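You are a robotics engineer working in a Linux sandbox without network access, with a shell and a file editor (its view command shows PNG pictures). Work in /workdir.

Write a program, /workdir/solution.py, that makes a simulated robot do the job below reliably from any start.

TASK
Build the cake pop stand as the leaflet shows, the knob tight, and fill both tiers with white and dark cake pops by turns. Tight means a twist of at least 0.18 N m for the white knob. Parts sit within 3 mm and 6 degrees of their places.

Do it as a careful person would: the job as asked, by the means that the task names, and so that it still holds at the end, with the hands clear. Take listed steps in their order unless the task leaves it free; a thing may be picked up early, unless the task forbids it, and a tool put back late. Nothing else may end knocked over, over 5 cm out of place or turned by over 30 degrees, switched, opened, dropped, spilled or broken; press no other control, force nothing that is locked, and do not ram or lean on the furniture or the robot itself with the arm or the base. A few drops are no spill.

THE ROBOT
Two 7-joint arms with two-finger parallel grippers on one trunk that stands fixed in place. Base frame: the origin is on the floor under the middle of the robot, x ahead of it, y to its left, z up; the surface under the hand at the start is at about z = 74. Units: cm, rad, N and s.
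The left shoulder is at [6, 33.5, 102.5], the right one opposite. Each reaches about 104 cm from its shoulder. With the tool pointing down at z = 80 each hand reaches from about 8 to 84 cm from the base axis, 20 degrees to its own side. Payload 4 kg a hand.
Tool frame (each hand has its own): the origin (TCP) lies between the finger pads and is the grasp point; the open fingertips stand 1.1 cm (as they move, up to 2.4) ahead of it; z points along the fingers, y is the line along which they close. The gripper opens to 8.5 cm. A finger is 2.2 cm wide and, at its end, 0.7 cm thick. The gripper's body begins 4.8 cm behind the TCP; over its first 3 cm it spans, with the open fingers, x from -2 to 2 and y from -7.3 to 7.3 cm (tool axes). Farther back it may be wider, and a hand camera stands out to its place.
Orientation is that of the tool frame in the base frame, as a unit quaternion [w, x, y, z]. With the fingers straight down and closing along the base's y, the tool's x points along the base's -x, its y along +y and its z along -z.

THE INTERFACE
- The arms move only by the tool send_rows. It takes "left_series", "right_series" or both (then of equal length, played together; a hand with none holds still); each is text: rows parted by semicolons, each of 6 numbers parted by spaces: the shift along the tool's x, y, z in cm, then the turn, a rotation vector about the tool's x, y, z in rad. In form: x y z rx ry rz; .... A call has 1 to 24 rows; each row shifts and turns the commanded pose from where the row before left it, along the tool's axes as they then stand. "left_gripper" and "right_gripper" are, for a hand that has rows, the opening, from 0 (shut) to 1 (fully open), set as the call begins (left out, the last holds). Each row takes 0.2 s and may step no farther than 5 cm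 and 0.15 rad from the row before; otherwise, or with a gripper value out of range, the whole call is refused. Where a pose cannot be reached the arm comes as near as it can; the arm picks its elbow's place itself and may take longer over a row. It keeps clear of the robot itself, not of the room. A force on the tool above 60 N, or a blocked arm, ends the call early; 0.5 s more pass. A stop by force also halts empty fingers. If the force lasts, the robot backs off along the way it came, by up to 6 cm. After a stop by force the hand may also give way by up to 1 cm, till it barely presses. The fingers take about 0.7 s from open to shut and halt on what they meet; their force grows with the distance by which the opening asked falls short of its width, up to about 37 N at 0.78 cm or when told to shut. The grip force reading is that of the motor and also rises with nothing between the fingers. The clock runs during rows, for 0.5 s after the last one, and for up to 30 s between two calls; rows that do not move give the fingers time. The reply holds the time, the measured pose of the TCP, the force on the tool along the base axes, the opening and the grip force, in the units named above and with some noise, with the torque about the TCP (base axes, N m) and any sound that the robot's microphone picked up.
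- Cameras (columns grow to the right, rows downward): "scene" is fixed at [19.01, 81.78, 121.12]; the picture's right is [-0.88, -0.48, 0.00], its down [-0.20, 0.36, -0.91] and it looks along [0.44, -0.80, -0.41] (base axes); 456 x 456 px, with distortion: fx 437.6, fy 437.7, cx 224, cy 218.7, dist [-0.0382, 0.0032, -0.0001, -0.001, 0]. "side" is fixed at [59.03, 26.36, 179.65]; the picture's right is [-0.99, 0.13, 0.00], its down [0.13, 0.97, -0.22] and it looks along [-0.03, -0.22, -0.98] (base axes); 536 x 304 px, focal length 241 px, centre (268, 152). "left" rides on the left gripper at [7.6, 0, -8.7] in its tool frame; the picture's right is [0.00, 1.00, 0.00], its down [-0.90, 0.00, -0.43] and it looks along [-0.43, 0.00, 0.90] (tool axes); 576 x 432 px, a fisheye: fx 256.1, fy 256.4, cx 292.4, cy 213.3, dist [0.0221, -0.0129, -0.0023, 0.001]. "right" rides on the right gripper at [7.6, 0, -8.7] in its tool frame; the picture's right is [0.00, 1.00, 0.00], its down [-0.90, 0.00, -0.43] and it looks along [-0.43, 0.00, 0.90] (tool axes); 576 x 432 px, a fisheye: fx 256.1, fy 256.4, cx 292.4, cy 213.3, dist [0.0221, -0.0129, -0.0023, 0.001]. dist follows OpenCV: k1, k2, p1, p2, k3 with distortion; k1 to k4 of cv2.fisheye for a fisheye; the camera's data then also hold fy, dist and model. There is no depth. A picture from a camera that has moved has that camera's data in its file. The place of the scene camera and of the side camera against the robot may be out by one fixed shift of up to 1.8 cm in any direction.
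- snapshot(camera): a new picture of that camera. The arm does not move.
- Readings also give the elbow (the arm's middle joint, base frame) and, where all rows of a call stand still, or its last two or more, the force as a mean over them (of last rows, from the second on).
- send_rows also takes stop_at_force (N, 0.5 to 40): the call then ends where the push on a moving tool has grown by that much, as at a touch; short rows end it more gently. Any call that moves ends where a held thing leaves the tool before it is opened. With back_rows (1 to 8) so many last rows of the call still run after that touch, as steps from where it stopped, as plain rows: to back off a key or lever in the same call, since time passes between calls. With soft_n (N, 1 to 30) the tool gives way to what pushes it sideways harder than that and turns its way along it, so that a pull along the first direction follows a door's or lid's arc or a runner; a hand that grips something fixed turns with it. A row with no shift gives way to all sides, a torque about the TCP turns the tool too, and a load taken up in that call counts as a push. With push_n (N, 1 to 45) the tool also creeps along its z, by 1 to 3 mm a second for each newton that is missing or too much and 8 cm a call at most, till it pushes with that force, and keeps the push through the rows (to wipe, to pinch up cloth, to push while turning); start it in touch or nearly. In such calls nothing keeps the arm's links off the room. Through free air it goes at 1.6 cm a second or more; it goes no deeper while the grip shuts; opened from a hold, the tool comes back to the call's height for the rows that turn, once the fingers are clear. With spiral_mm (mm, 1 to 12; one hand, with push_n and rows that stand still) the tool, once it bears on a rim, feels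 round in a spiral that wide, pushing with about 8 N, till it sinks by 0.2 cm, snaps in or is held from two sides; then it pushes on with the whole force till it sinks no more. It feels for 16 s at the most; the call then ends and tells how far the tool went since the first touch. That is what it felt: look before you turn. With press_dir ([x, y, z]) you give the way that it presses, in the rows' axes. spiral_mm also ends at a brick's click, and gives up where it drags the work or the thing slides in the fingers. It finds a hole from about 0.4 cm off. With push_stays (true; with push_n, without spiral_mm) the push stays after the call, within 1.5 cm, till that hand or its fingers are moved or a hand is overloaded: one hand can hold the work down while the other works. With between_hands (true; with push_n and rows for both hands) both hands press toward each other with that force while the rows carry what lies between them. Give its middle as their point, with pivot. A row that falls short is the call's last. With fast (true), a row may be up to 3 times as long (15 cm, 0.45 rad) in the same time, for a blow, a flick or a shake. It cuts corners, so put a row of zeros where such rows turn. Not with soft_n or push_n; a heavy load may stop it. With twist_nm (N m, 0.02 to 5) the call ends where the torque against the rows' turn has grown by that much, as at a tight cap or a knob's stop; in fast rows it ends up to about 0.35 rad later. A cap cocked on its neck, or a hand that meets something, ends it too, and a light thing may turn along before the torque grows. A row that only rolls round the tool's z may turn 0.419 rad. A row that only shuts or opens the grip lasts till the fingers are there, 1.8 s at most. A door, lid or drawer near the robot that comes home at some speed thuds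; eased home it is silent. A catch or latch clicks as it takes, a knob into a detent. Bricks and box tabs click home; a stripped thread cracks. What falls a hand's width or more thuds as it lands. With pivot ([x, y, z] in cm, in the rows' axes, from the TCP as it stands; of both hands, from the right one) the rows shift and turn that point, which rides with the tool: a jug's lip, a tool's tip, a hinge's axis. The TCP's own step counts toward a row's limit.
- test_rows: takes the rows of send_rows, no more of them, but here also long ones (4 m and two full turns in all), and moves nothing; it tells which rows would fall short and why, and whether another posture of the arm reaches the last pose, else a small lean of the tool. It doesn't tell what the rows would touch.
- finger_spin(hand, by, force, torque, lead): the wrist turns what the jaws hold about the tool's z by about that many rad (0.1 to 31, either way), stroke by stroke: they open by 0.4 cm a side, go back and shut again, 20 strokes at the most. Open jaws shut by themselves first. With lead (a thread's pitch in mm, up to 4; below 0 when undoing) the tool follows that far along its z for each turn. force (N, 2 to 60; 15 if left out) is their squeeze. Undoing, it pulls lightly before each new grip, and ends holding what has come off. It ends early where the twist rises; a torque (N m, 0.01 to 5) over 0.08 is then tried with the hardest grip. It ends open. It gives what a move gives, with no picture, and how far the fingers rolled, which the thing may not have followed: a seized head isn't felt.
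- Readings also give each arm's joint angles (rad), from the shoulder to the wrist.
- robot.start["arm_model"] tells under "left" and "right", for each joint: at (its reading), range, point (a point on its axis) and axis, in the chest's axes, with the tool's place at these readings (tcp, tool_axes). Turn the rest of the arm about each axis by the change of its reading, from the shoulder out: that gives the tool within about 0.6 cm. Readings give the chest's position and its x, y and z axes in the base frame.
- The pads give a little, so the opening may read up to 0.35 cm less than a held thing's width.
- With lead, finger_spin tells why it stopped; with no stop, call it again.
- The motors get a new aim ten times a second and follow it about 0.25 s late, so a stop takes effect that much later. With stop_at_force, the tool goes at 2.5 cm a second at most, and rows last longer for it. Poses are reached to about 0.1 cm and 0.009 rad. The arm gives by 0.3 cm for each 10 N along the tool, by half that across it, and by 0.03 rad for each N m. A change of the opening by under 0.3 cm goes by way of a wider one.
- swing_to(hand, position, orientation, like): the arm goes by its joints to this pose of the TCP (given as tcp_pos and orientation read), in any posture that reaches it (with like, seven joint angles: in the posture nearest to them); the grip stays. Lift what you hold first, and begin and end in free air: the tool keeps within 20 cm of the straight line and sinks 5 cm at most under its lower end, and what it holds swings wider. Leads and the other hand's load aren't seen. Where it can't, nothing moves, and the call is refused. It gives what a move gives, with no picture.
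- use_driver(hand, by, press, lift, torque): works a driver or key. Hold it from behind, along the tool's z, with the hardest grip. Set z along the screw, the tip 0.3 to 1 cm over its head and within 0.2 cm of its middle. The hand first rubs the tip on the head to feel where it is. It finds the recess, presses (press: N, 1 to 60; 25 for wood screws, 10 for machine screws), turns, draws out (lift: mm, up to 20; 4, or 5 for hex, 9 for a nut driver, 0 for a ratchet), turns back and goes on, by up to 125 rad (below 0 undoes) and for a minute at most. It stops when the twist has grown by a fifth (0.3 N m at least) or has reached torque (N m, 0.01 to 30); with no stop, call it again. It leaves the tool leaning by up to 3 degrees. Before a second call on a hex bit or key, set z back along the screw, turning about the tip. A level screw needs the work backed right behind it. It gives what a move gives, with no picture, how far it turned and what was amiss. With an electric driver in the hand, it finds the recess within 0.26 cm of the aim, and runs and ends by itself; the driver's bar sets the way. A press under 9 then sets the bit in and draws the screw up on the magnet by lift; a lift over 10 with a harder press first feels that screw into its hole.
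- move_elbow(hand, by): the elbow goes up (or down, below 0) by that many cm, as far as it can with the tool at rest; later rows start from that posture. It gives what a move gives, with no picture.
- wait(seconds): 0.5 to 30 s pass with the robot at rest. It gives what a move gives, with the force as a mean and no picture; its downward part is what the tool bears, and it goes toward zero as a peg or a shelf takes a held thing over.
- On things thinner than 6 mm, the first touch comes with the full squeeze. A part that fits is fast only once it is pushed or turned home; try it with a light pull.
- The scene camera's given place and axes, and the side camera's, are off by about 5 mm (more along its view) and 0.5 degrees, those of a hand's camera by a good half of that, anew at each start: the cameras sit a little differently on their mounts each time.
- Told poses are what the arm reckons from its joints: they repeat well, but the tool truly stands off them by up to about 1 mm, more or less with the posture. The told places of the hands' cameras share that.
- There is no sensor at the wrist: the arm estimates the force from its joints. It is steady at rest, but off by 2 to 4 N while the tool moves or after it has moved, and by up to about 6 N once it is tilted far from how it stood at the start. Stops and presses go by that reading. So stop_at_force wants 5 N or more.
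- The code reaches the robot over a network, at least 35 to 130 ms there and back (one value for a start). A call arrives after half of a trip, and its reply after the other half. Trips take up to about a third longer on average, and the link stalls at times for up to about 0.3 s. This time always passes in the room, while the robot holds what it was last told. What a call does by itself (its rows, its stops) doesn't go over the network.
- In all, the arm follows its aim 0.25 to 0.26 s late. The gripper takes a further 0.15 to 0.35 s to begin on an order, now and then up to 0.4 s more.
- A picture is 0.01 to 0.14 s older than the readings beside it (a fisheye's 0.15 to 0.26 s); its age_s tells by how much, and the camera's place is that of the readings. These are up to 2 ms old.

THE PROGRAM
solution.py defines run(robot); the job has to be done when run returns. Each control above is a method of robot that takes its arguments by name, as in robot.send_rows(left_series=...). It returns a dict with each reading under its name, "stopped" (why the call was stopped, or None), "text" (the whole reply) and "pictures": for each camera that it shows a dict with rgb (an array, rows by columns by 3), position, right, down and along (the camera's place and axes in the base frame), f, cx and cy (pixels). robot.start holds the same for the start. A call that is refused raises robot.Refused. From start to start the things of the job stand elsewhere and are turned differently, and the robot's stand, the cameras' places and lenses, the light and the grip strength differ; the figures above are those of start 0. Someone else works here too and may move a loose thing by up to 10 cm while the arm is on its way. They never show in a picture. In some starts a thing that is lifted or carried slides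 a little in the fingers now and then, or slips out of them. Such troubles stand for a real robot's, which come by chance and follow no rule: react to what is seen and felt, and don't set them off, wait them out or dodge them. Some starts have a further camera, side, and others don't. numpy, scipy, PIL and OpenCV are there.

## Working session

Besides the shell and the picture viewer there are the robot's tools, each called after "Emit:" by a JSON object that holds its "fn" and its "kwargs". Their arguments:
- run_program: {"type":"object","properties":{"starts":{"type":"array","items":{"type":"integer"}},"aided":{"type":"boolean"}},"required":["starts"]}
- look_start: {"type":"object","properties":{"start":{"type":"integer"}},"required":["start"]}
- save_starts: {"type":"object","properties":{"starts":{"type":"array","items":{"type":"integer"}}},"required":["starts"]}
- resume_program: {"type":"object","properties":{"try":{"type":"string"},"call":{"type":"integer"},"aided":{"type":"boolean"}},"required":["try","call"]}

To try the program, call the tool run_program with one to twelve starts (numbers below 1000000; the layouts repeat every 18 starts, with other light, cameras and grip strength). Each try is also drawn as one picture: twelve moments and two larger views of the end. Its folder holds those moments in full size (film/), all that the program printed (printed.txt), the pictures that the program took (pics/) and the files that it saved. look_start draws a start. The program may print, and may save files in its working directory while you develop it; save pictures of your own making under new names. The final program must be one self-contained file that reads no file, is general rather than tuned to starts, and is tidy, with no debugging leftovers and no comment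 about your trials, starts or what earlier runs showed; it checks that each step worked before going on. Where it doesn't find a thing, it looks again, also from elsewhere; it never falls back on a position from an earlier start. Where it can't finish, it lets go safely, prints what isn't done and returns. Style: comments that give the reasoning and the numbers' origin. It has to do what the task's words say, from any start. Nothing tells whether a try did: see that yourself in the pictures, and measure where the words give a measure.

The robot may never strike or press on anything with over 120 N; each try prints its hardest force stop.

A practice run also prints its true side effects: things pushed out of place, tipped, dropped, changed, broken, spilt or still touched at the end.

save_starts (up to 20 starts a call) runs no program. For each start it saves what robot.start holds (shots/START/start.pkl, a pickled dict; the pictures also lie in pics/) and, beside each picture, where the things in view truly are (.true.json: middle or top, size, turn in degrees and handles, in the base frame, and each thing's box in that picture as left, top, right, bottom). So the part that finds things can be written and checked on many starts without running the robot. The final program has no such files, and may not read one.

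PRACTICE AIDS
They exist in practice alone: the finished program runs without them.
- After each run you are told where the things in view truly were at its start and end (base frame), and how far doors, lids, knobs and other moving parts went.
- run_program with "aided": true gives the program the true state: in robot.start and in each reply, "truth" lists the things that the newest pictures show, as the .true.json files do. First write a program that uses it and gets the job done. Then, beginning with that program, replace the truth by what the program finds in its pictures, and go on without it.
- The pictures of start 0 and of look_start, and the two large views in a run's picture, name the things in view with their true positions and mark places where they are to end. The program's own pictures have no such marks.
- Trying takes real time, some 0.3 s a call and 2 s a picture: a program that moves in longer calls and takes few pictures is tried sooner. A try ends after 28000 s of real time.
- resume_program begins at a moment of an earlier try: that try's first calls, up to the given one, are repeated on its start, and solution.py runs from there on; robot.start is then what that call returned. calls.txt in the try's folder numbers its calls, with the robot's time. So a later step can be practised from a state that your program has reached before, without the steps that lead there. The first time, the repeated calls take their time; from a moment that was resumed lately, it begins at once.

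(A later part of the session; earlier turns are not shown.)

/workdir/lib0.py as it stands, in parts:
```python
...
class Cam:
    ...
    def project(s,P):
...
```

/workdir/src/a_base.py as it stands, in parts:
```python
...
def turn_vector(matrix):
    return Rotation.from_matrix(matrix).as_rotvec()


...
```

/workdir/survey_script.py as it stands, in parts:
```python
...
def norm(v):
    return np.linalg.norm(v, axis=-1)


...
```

View /workdir/v/s1.png

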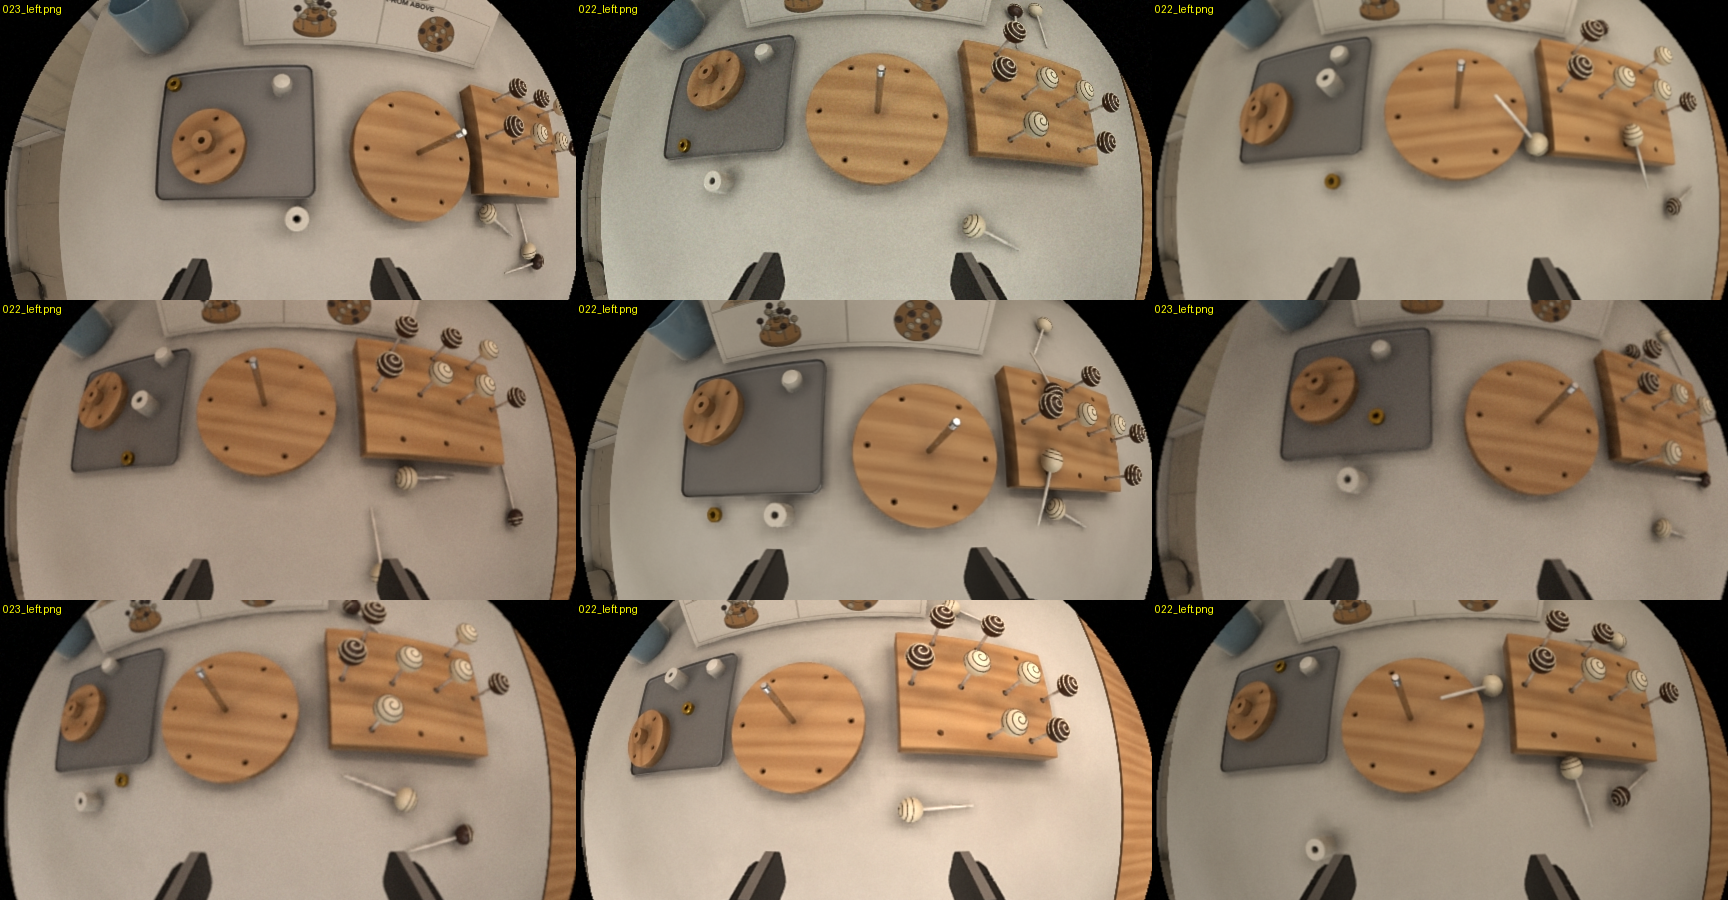

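```bash
cd /workdir; cat > data.py <<'E'
import pickle,glob,numpy as np,json
from PIL import Image
def load(run):
    """log with rgb restored: list of (name,kw,reply)"""
    log=pickle.load(open(f'runs/{run}/log.pkl','rb'))
    fs=sorted(f for f in glob.glob(f'runs/{run}/pics/*.png') if not f.split('/')[-1].startswith('000_'))
    i=0
    for n,k,r in log:
        if n=='start':
            for c,p in r['pictures'].items():
                g=f'runs/{run}/pics/000_{c}.png'
                try: p['rgb']=np.array(Image.open(g).convert('RGB'))
                except Exception: pass
        elif n=='snapshot' and not isinstance(r,str):
            for c,p in r['pictures'].items():
                assert fs[i].endswith(c+'.png'); p['rgb']=np.array(Image.open(fs[i]).convert('RGB')); p['file']=fs[i]; i+=1
    return log
def shots(run):
    """(side, picture, last readings, truth)"""
    out=[]; last=None
    for n,k,r in load(run):
        if isinstance(r,str): continue
        if 'left_tcp_pos' in r: last=r
        if n=='snapshot': out.append((k['camera'],r['pictures'][k['camera']],last,r.get('truth')))
    return out
SURVEYS=['010_start0','010_start3']+['011_start%d'%s for s in (37,38,40,41,42,43,44,45)]
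E
python - <<'E'
import sys; sys.path.insert(0,'/workdir')
from data import *
import cv2
exec(open('src/a_base.py').read())
np.set_printoptions(precision=3,suppress=True,linewidth=200)
for run in SURVEYS:
    S=shots(run)
    for side in ('left','right'):
        o=[]
        for sd,p,r,t in S:
            if sd!=side: continue
            w,x,y,z=r[side+'_orientation']; R=Rotation.from_quat([x,y,z,w]).as_matrix()
            C=np.array([p['right'],p['down'],p['along']]).T
            o.append(np.r_[R.T@(np.array(p['position'])-r[side+'_tcp_pos']),turn_vector(R.T@C)])
        o=np.array(o); print(run,side,o.mean(0),o.std(0),p['f'],p['cx'],p['cy'],r[side+'_grip_width'])
print({k:v for k,v in p.items() if k!='rgb'})
S=shots('011_start44')
ims=[cv2.resize((255*(S[i][1]['rgb'][235:432,120:460]/255.)**0.6).astype(np.uint8),None,fx=2.8,fy=2.8,interpolation=cv2.INTER_CUBIC) for i in (7,9)]
Image.fromarray(np.hstack(ims)).save('v/f.png')
E
```

```text
010_start0 left [ 7.656  0.032 -8.673 -0.349 -0.349  1.543] [0.04  0.119 0.013 0.001 0.002 0.001] 256.1 292.4 213.3 8.51
010_start0 right [ 7.604  0.013 -8.827 -0.35  -0.351  1.543] [0.161 0.032 0.04  0.001 0.002 0.001] 256.1 292.4 213.3 3.03
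010_start3 left [ 7.608  0.006 -8.685 -0.349 -0.349  1.541] [0.067 0.033 0.015 0.001 0.001 0.001] 256.1 292.4 213.3 8.5
010_start3 right [ 7.641  0.137 -8.741 -0.349 -0.347  1.541] [0.037 0.011 0.009 0.001 0.001 0.001] 256.1 292.4 213.3 2.96
011_start37 left [ 7.618 -0.016 -8.672 -0.349 -0.35   1.542] [0.039 0.081 0.015 0.001 0.001 0.001] 256.1 292.4 213.3 8.52
011_start37 right [ 7.703 -0.047 -8.698 -0.349 -0.349  1.542] [0.159 0.071 0.036 0.001 0.001 0.001] 256.1 292.4 213.3 2.95
011_start38 left [ 7.641  0.027 -8.674 -0.349 -0.349  1.542] [0.028 0.073 0.021 0.001 0.001 0.001] 256.1 292.4 213.3 8.52
011_start38 right [ 7.605 -0.003 -8.79  -0.349 -0.349  1.542] [0.142 0.018 0.033 0.001 0.001 0.001] 256.1 292.4 213.3 3.0
011_start40 left [ 7.617 -0.008 -8.694 -0.349 -0.349  1.541] [0.063 0.05  0.028 0.001 0.001 0.001] 256.1 292.4 213.3 8.53
011_start40 right [ 7.587  0.139 -8.731 -0.347 -0.349  1.541] [0.032 0.034 0.007 0.001 0.001 0.001] 256.1 292.4 213.3 2.99
011_start41 left [ 7.783 -0.007 -8.593 -0.349 -0.35   1.543] [0.067 0.031 0.02  0.001 0.002 0.001] 256.1 292.4 213.3 8.52
011_start41 right [ 7.67   0.048 -8.73  -0.349 -0.35   1.543] [0.038 0.14  0.018 0.001 0.001 0.001] 256.1 292.4 213.3 3.0
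011_start42 left [ 7.671 -0.011 -8.648 -0.349 -0.349  1.542] [0.09  0.057 0.034 0.001 0.001 0.001] 256.1 292.4 213.3 8.47
011_start42 right [ 7.649 -0.198 -8.779 -0.349 -0.349  1.542] [0.048 0.022 0.009 0.001 0.    0.   ] 256.1 292.4 213.3 3.0
011_start43 left [ 7.632 -0.037 -8.67  -0.349 -0.349  1.543] [0.034 0.115 0.016 0.001 0.001 0.001] 256.1 292.4 213.3 8.51
011_start43 right [ 7.715  0.002 -8.702 -0.349 -0.349  1.543] [0.172 0.017 0.055 0.001 0.001 0.001] 256.1 292.4 213.3 2.96
011_start44 left [ 7.651  0.033 -8.67  -0.349 -0.349  1.544] [0.035 0.102 0.021 0.001 0.001 0.   ] 256.1 292.4 213.3 8.51
011_start44 right [ 7.605  0.007 -8.823 -0.349 -0.35   1.544] [0.144 0.019 0.035 0.001 0.001 0.001] 256.1 292.4 213.3 3.01
011_start45 left [ 7.643 -0.036 -8.655 -0.349 -0.349  1.542] [0.07  0.081 0.024 0.001 0.001 0.001] 256.1 292.4 213.3 8.52
011_start45 right [ 7.731  0.058 -8.706 -0.349 -0.349  1.542] [0.151 0.119 0.029 0.001 0.001 0.001] 256.1 292.4 213.3 3.04
{'position': array([ 50.21, -25.23, 108.22]), 'right': array([ 0.001, -1.   , -0.001]), 'down': array([-1.   , -0.001, -0.006]), 'along': array([ 0.006,  0.001, -1.   ]), 'f': 256.1, 'cx': 292.4, 'cy': 213.3, 'fy': 256.4, 'dist': array([ 0.022, -0.013, -0.002,  0.001]), 'model': 'fisheye', 'age_s': 0.223, 'file': 'runs/011_start45/pics/043_right.png'}
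```

View /workdir/v/f.png

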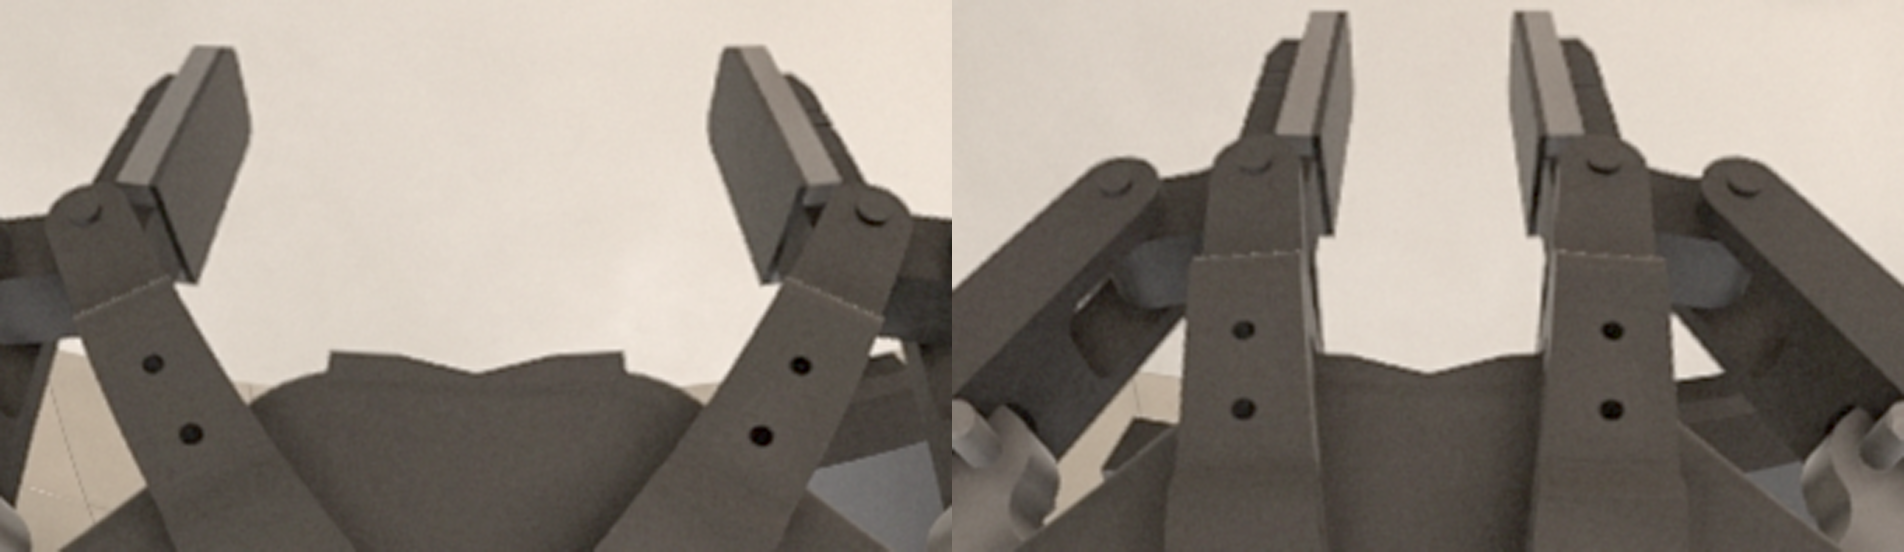

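```bash
cd /workdir; python - <<'E'
import sys; sys.path.insert(0,'/workdir')
from data import *
exec(open('src/a_base.py').read())
np.set_printoptions(precision=3,suppress=True,linewidth=200)
def mount(side,p,r):
    w,x,y,z=r[side+'_orientation']; R=Rotation.from_quat([x,y,z,w]).as_matrix()
    C=np.array([p['right'],p['down'],p['along']]).T
    return np.r_[R.T@(np.array(p['position'])-r[side+'_tcp_pos']),turn_vector(R.T@C)]
for run in SURVEYS:
    st=load(run)[0][2]
    print(run,*[mount(s,st['pictures'][s],st) for s in ('left','right')])
for run in ['011_start44']:
  for sd,p,r,t in shots(run): print(sd,r['t'],r[sd+'_tcp_pos'],p['position'],mount(sd,p,r)[:3],p['age_s'])
  L=load(run)
  print([ (n,r.get('t'),r.get('taken')) for n,k,r in L][:9])
  print(repr(st['pictures']['left']['position']),repr(st['pictures']['left']['dist'].tolist()), st['pictures']['left']['right'].tolist())
E
cat runs/011_start44/calls.txt | cut -c1-100 | head -8
```

```text
010_start0 [ 7.657 -0.135 -8.655 -0.348 -0.347  1.543] [ 7.862 -0.01  -8.786 -0.348 -0.346  1.544]
010_start3 [ 7.72   0.015 -8.67  -0.349 -0.349  1.542] [ 7.62   0.148 -8.73  -0.348 -0.347  1.541]
011_start37 [ 7.66   0.055 -8.67  -0.35  -0.349  1.542] [ 7.51   0.08  -8.76  -0.35  -0.348  1.541]
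011_start38 [ 7.64  -0.09  -8.67  -0.35  -0.348  1.542] [ 7.792  0.01  -8.766 -0.35  -0.347  1.542]
011_start40 [ 7.68   0.045 -8.67  -0.347 -0.349  1.542] [ 7.537  0.1   -8.735 -0.349 -0.349  1.541]
011_start41 [ 7.72  -0.012 -8.62  -0.351 -0.348  1.544] [ 7.601 -0.132 -8.74  -0.349 -0.349  1.545]
011_start42 [ 7.54  -0.037 -8.67  -0.349 -0.348  1.543] [ 7.712 -0.22  -8.765 -0.349 -0.349  1.542]
011_start43 [ 7.632  0.128 -8.666 -0.349 -0.348  1.543] [ 7.45   0.015 -8.77  -0.349 -0.349  1.544]
011_start44 [ 7.633 -0.135 -8.675 -0.348 -0.349  1.543] [ 7.84  -0.01  -8.79  -0.35  -0.349  1.543]
011_start45 [ 7.55   0.09  -8.67  -0.349 -0.349  1.542] [ 7.461 -0.14  -8.77  -0.35  -0.35   1.543]
left 4.5 [50.0, 37.95, 99.94] [ 42.4   37.82 108.61] [ 7.6   -0.132 -8.67 ] 0.206
left 6.5 [49.92, 11.93, 99.96] [ 42.31  11.85 108.64] [ 7.627 -0.076 -8.665] 0.192
left 8.3 [59.4, 23.74, 95.0] [ 51.75  23.62 103.69] [ 7.633 -0.122 -8.705] 0.205
left 11.5 [59.45, 23.49, 95.03] [ 59.42  15.76 103.73] [ 7.73  -0.006 -8.7  ] 0.19
left 14.7 [59.33, 23.67, 95.0] [ 66.96  23.57 103.65] [ 7.613  0.119 -8.665] 0.209
left 16.5 [71.02, 12.0, 97.02] [ 74.19  11.88 108.13] [ 7.65   0.102 -8.658] 0.222
left 18.5 [71.02, 38.11, 96.96] [ 74.24  37.98 108.08] [ 7.68   0.139 -8.663] 0.218
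left 20.6 [47.08, 37.9, 97.06] [ 50.27  37.8  108.16] [ 7.665  0.089 -8.64 ] 0.214
left 22.8 [47.09, 11.92, 96.93] [ 50.31  11.81 108.06] [ 7.667  0.099 -8.687] 0.19
left 24.2 [46.83, 25.07, 97.01] [ 49.96  24.97 108.12] [ 7.648  0.122 -8.645] 0.193
right 27.5 [50.0, -38.03, 99.95] [ 42.16 -38.07 108.72] [ 7.84  -0.024 -8.77 ] 0.255
right 29.5 [50.1, -11.98, 100.06] [ 42.28 -12.   108.83] [ 7.82  -0.004 -8.77 ] 0.241
right 36.1 [70.97, -12.15, 96.99] [ 73.95 -12.17 108.22] [ 7.548  0.018 -8.833] 0.239
right 38.3 [71.06, -37.99, 96.86] [ 74.07 -38.05 108.07] [ 7.511  0.03  -8.849] 0.241
right 40.3 [46.99, -37.98, 97.06] [ 49.94 -37.96 108.26] [ 7.491  0.021 -8.833] 0.237
right 42.6 [47.0, -11.96, 97.1] [ 49.97 -11.95 108.31] [ 7.492  0.021 -8.852] 0.23
right 44.1 [47.02, -25.03, 96.95] [ 50.   -25.1  108.19] [ 7.535 -0.013 -8.857] 0.232
[('start', 0.0, None), ('send_rows', 2.9, None), ('send_rows', 4.5, None), ('snapshot', None, ''), ('send_rows', 6.5, None), ('snapshot', None, ''), ('send_rows', 8.3, None), ('snapshot', None, ''), ('send_rows', 11.5, None)]
array([ 40.77,  24.89, 111.2 ]) [0.0221, -0.0129, -0.0023, 0.001] [-0.0002, 1.0, -0.0004]
1 2.9 s send_rows
2 4.5 s send_rows
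3 4.5 s snapshot
4 6.5 s send_rows
5 6.6 s snapshot
6 8.3 s send_rows
7 8.3 s snapshot
8 11.5 s send_rows
```

```bash
cd /workdir; ls runs/00[5-9]*/pics/*.png | grep -v 000_ | tr '\n' ' ' | sed 's/runs\///g; s/_start0\/pics//g'; python - <<'E'
import sys; sys.path.insert(0,'/workdir')
from data import *
import cv2
from lib0 import Cam
def crop(p,P,h,sc):
    u,v=Cam(p).project(np.array(P)); im=cv2.getRectSubPix(p['rgb'],(2*h,2*h),(float(u),float(v)))
    return cv2.resize(im,(sc,sc),interpolation=cv2.INTER_CUBIC)
rows=[]
for run in ('011_start37','011_start41','011_start42'):
    S=shots(run); T={t['name']:t for s in S for t in s[3]}
    row=[]
    for name,h in (('white column',30),('white knob',30),('brass collar',24),('upper tier',60)):
        P=T[name]['centre']
        o=sorted([s for s in S if s[0]=='left' and 30<Cam(s[1]).project(np.array(P))[1]<235],key=lambda s:np.linalg.norm(s[1]['position']-P))
        row+=[crop(o[0][1],P,h,220),crop(o[min(2,len(o)-1)][1],P,h,220)]
    rows.append(np.hstack(row))
Image.fromarray(np.vstack(rows)).save('v/f.png')
E
```

```text
005/008_left.png 005/011_left.png 005/014_left.png 005/023_left.png 005/025_left.png 005/029_left.png 005/038_left.png 005/040_left.png 005/044_left.png 005/052_left.png 005/055_left.png 005/058_left.png 005/061_left.png 005/064_left.png 005/069_right.png 005/076_right.png 005/080_right.png 005/082_right.png 005/085_right.png 006/067_left.png 006/070_left.png 006/073_left.png 006/075_left.png 006/077_left.png 006/079_left.png 006/081_left.png 006/083_left.png 006/085_left.png 006/087_left.png 007/070_scene.png 007/086_scene.png 007/101_scene.png 007/116_scene.png 007/130_scene.png 007/144_scene.png 007/158_scene.png 007/172_scene.png 007/186_scene.png 007/200_scene.png 007/214_scene.png 007/228_scene.png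 007/242_scene.png 007/256_scene.png 007/270_scene.png 007/284_scene.png 007/298_scene.png 007/312_scene.png 007/326_scene.png 007/340_scene.png 007/354_scene.png 007/368_scene.png 007/382_scene.png 008/110_scene.png 008/115_scene.png 008/120_scene.png 008/125_scene.png 008/130_scene.png 008/135_scene.png 008/140_scene.png 008/144_scene.png 008/146_scene.png 008/151_scene.png 008/156_scene.png 008/161_scene.png 008/166_scene.png 008/171_scene.png 009/130_scene.png 009/135_scene.png 009/140_scene.png 009/145_scene.png 009/150_scene.png 009/155_scene.png 009/160_scene.png 009/164_scene.png 009/167_scene.png 009/172_scene.png 009/177_scene.png 009/182_scene.png 009/187_scene.png 009/192_scene.png 
```

View /workdir/v/f.png

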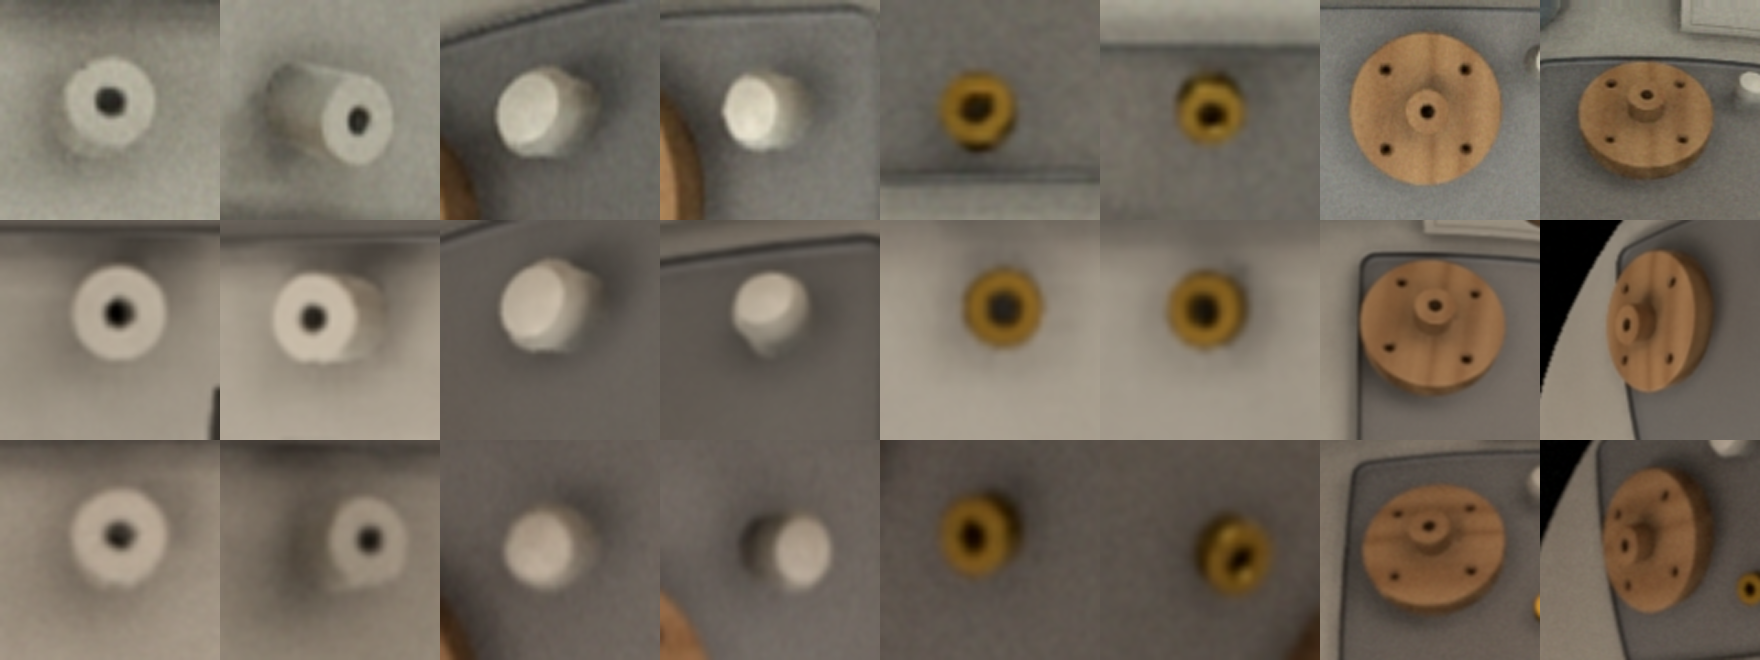

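```bash
cd /workdir; cat > t_feat.py <<'E'
import sys; sys.path.insert(0,'/workdir')
from data import *
from lib0 import Cam
exec(open('src/a_base.py').read())
np.set_printoptions(precision=2,suppress=True,linewidth=200)
rows=[]
for run in SURVEYS:
    S=shots(run); out=[]
    for side in ('left','right'):
      o=[]
      for sd,p,r,t in S:
        if sd!=side: continue
        g=np.stack(np.meshgrid(np.arange(34,72,1.),np.arange(-36,52,1.),[74.]),-1).reshape(-1,3)
        uv=Cam(p).project(g); ok=(uv[:,1]>10)&(uv[:,1]<245)&(np.hypot(uv[:,0]-292,uv[:,1]-213)<230)
        px=p['rgb'][uv[ok,1].astype(int),uv[ok,0].astype(int)].astype(float)
        o.append(np.median(px,0) if ok.sum()>50 else np.zeros(3))
      o=np.array(o); print(run[-2:],side[0],o[:,1].astype(int),(o[0]/o[0,1]).round(2))
      if side=='right' and run in ('010_start0','011_start37','011_start41','011_start45'):
        p=[s for s in S if s[0]=='right'][5][1]; im=cv2.GaussianBlur(p['rgb'].astype(np.float32),(0,0),0.8)[:280,60:500]
        f=np.log((im+4)/(o[0]+4)); L=f.mean(2); warm=f[...,0]-f[...,2]; yel=2*f[...,1]-f[...,0]-f[...,2]
        g=lambda x,a,b:np.repeat((np.clip((x-a)/(b-a),0,1)*255).astype(np.uint8)[...,None],3,2)
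        rows.append(np.hstack([im.astype(np.uint8),g(L,-1.2,.4),g(warm,-.1,.6),g(yel,-.2,.3)]))
Image.fromarray(np.vstack(rows)).save('v/f.png')
E
python t_feat.py
```

```text
t0 l [139 138 120 138 113 116 144 111 120 115] [1.14 1.   0.87]
t0 r [135 129 122 116 116 114 118] [1.25 1.   0.81]
t3 l [163 165 133 146 132 133 157 148 130 141] [1.09 1.   0.9 ]
t3 r [77 81 68 77 74 77 73] [1.32 1.   0.68]
37 l [174 167 129 154 131 135 128 127 140 142] [1.03 1.   0.91]
37 r [168 165 123 128 142 134 135] [1.11 1.   0.89]
38 l [158 174 124 148 128 116 115 129 135 144] [1.07 1.   0.89]
38 r [169 159 123 121 148 140 143] [1.11 1.   0.87]
40 l [145 145 121 145 104 103 100 102 115 102] [1.13 1.   0.89]
40 r [135 127 127 125 135 123 116] [1.1  1.   0.88]
41 l [145 147 126 145 128 125 149 113 121 108] [1.13 1.   0.89]
41 r [135 139 115 112 121 103 113] [1.22 1.   0.84]
42 l [142 142 116 130 109 110 101 120 117 124] [1.1  1.   0.89]
42 r [143 141 138 122 119 125 125] [1.12 1.   0.88]
43 l [155 159 125 154 125 133 119 125 130 115] [1.1 1.  0.9]
43 r [148 152 108 114 142 135 147] [1.14 1.   0.89]
44 l [185 192 150 180 157 141 141 151 162 147] [1.1 1.  0.9]
44 r [156 154 122 125 146 158 157] [1.12 1.   0.89]
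45 l [154 155 113 153 122 111 100 107 114 125] [1.08 1.   0.88]
45 r [171 163 124 135 153 143 168] [1.09 1.   0.89]
```

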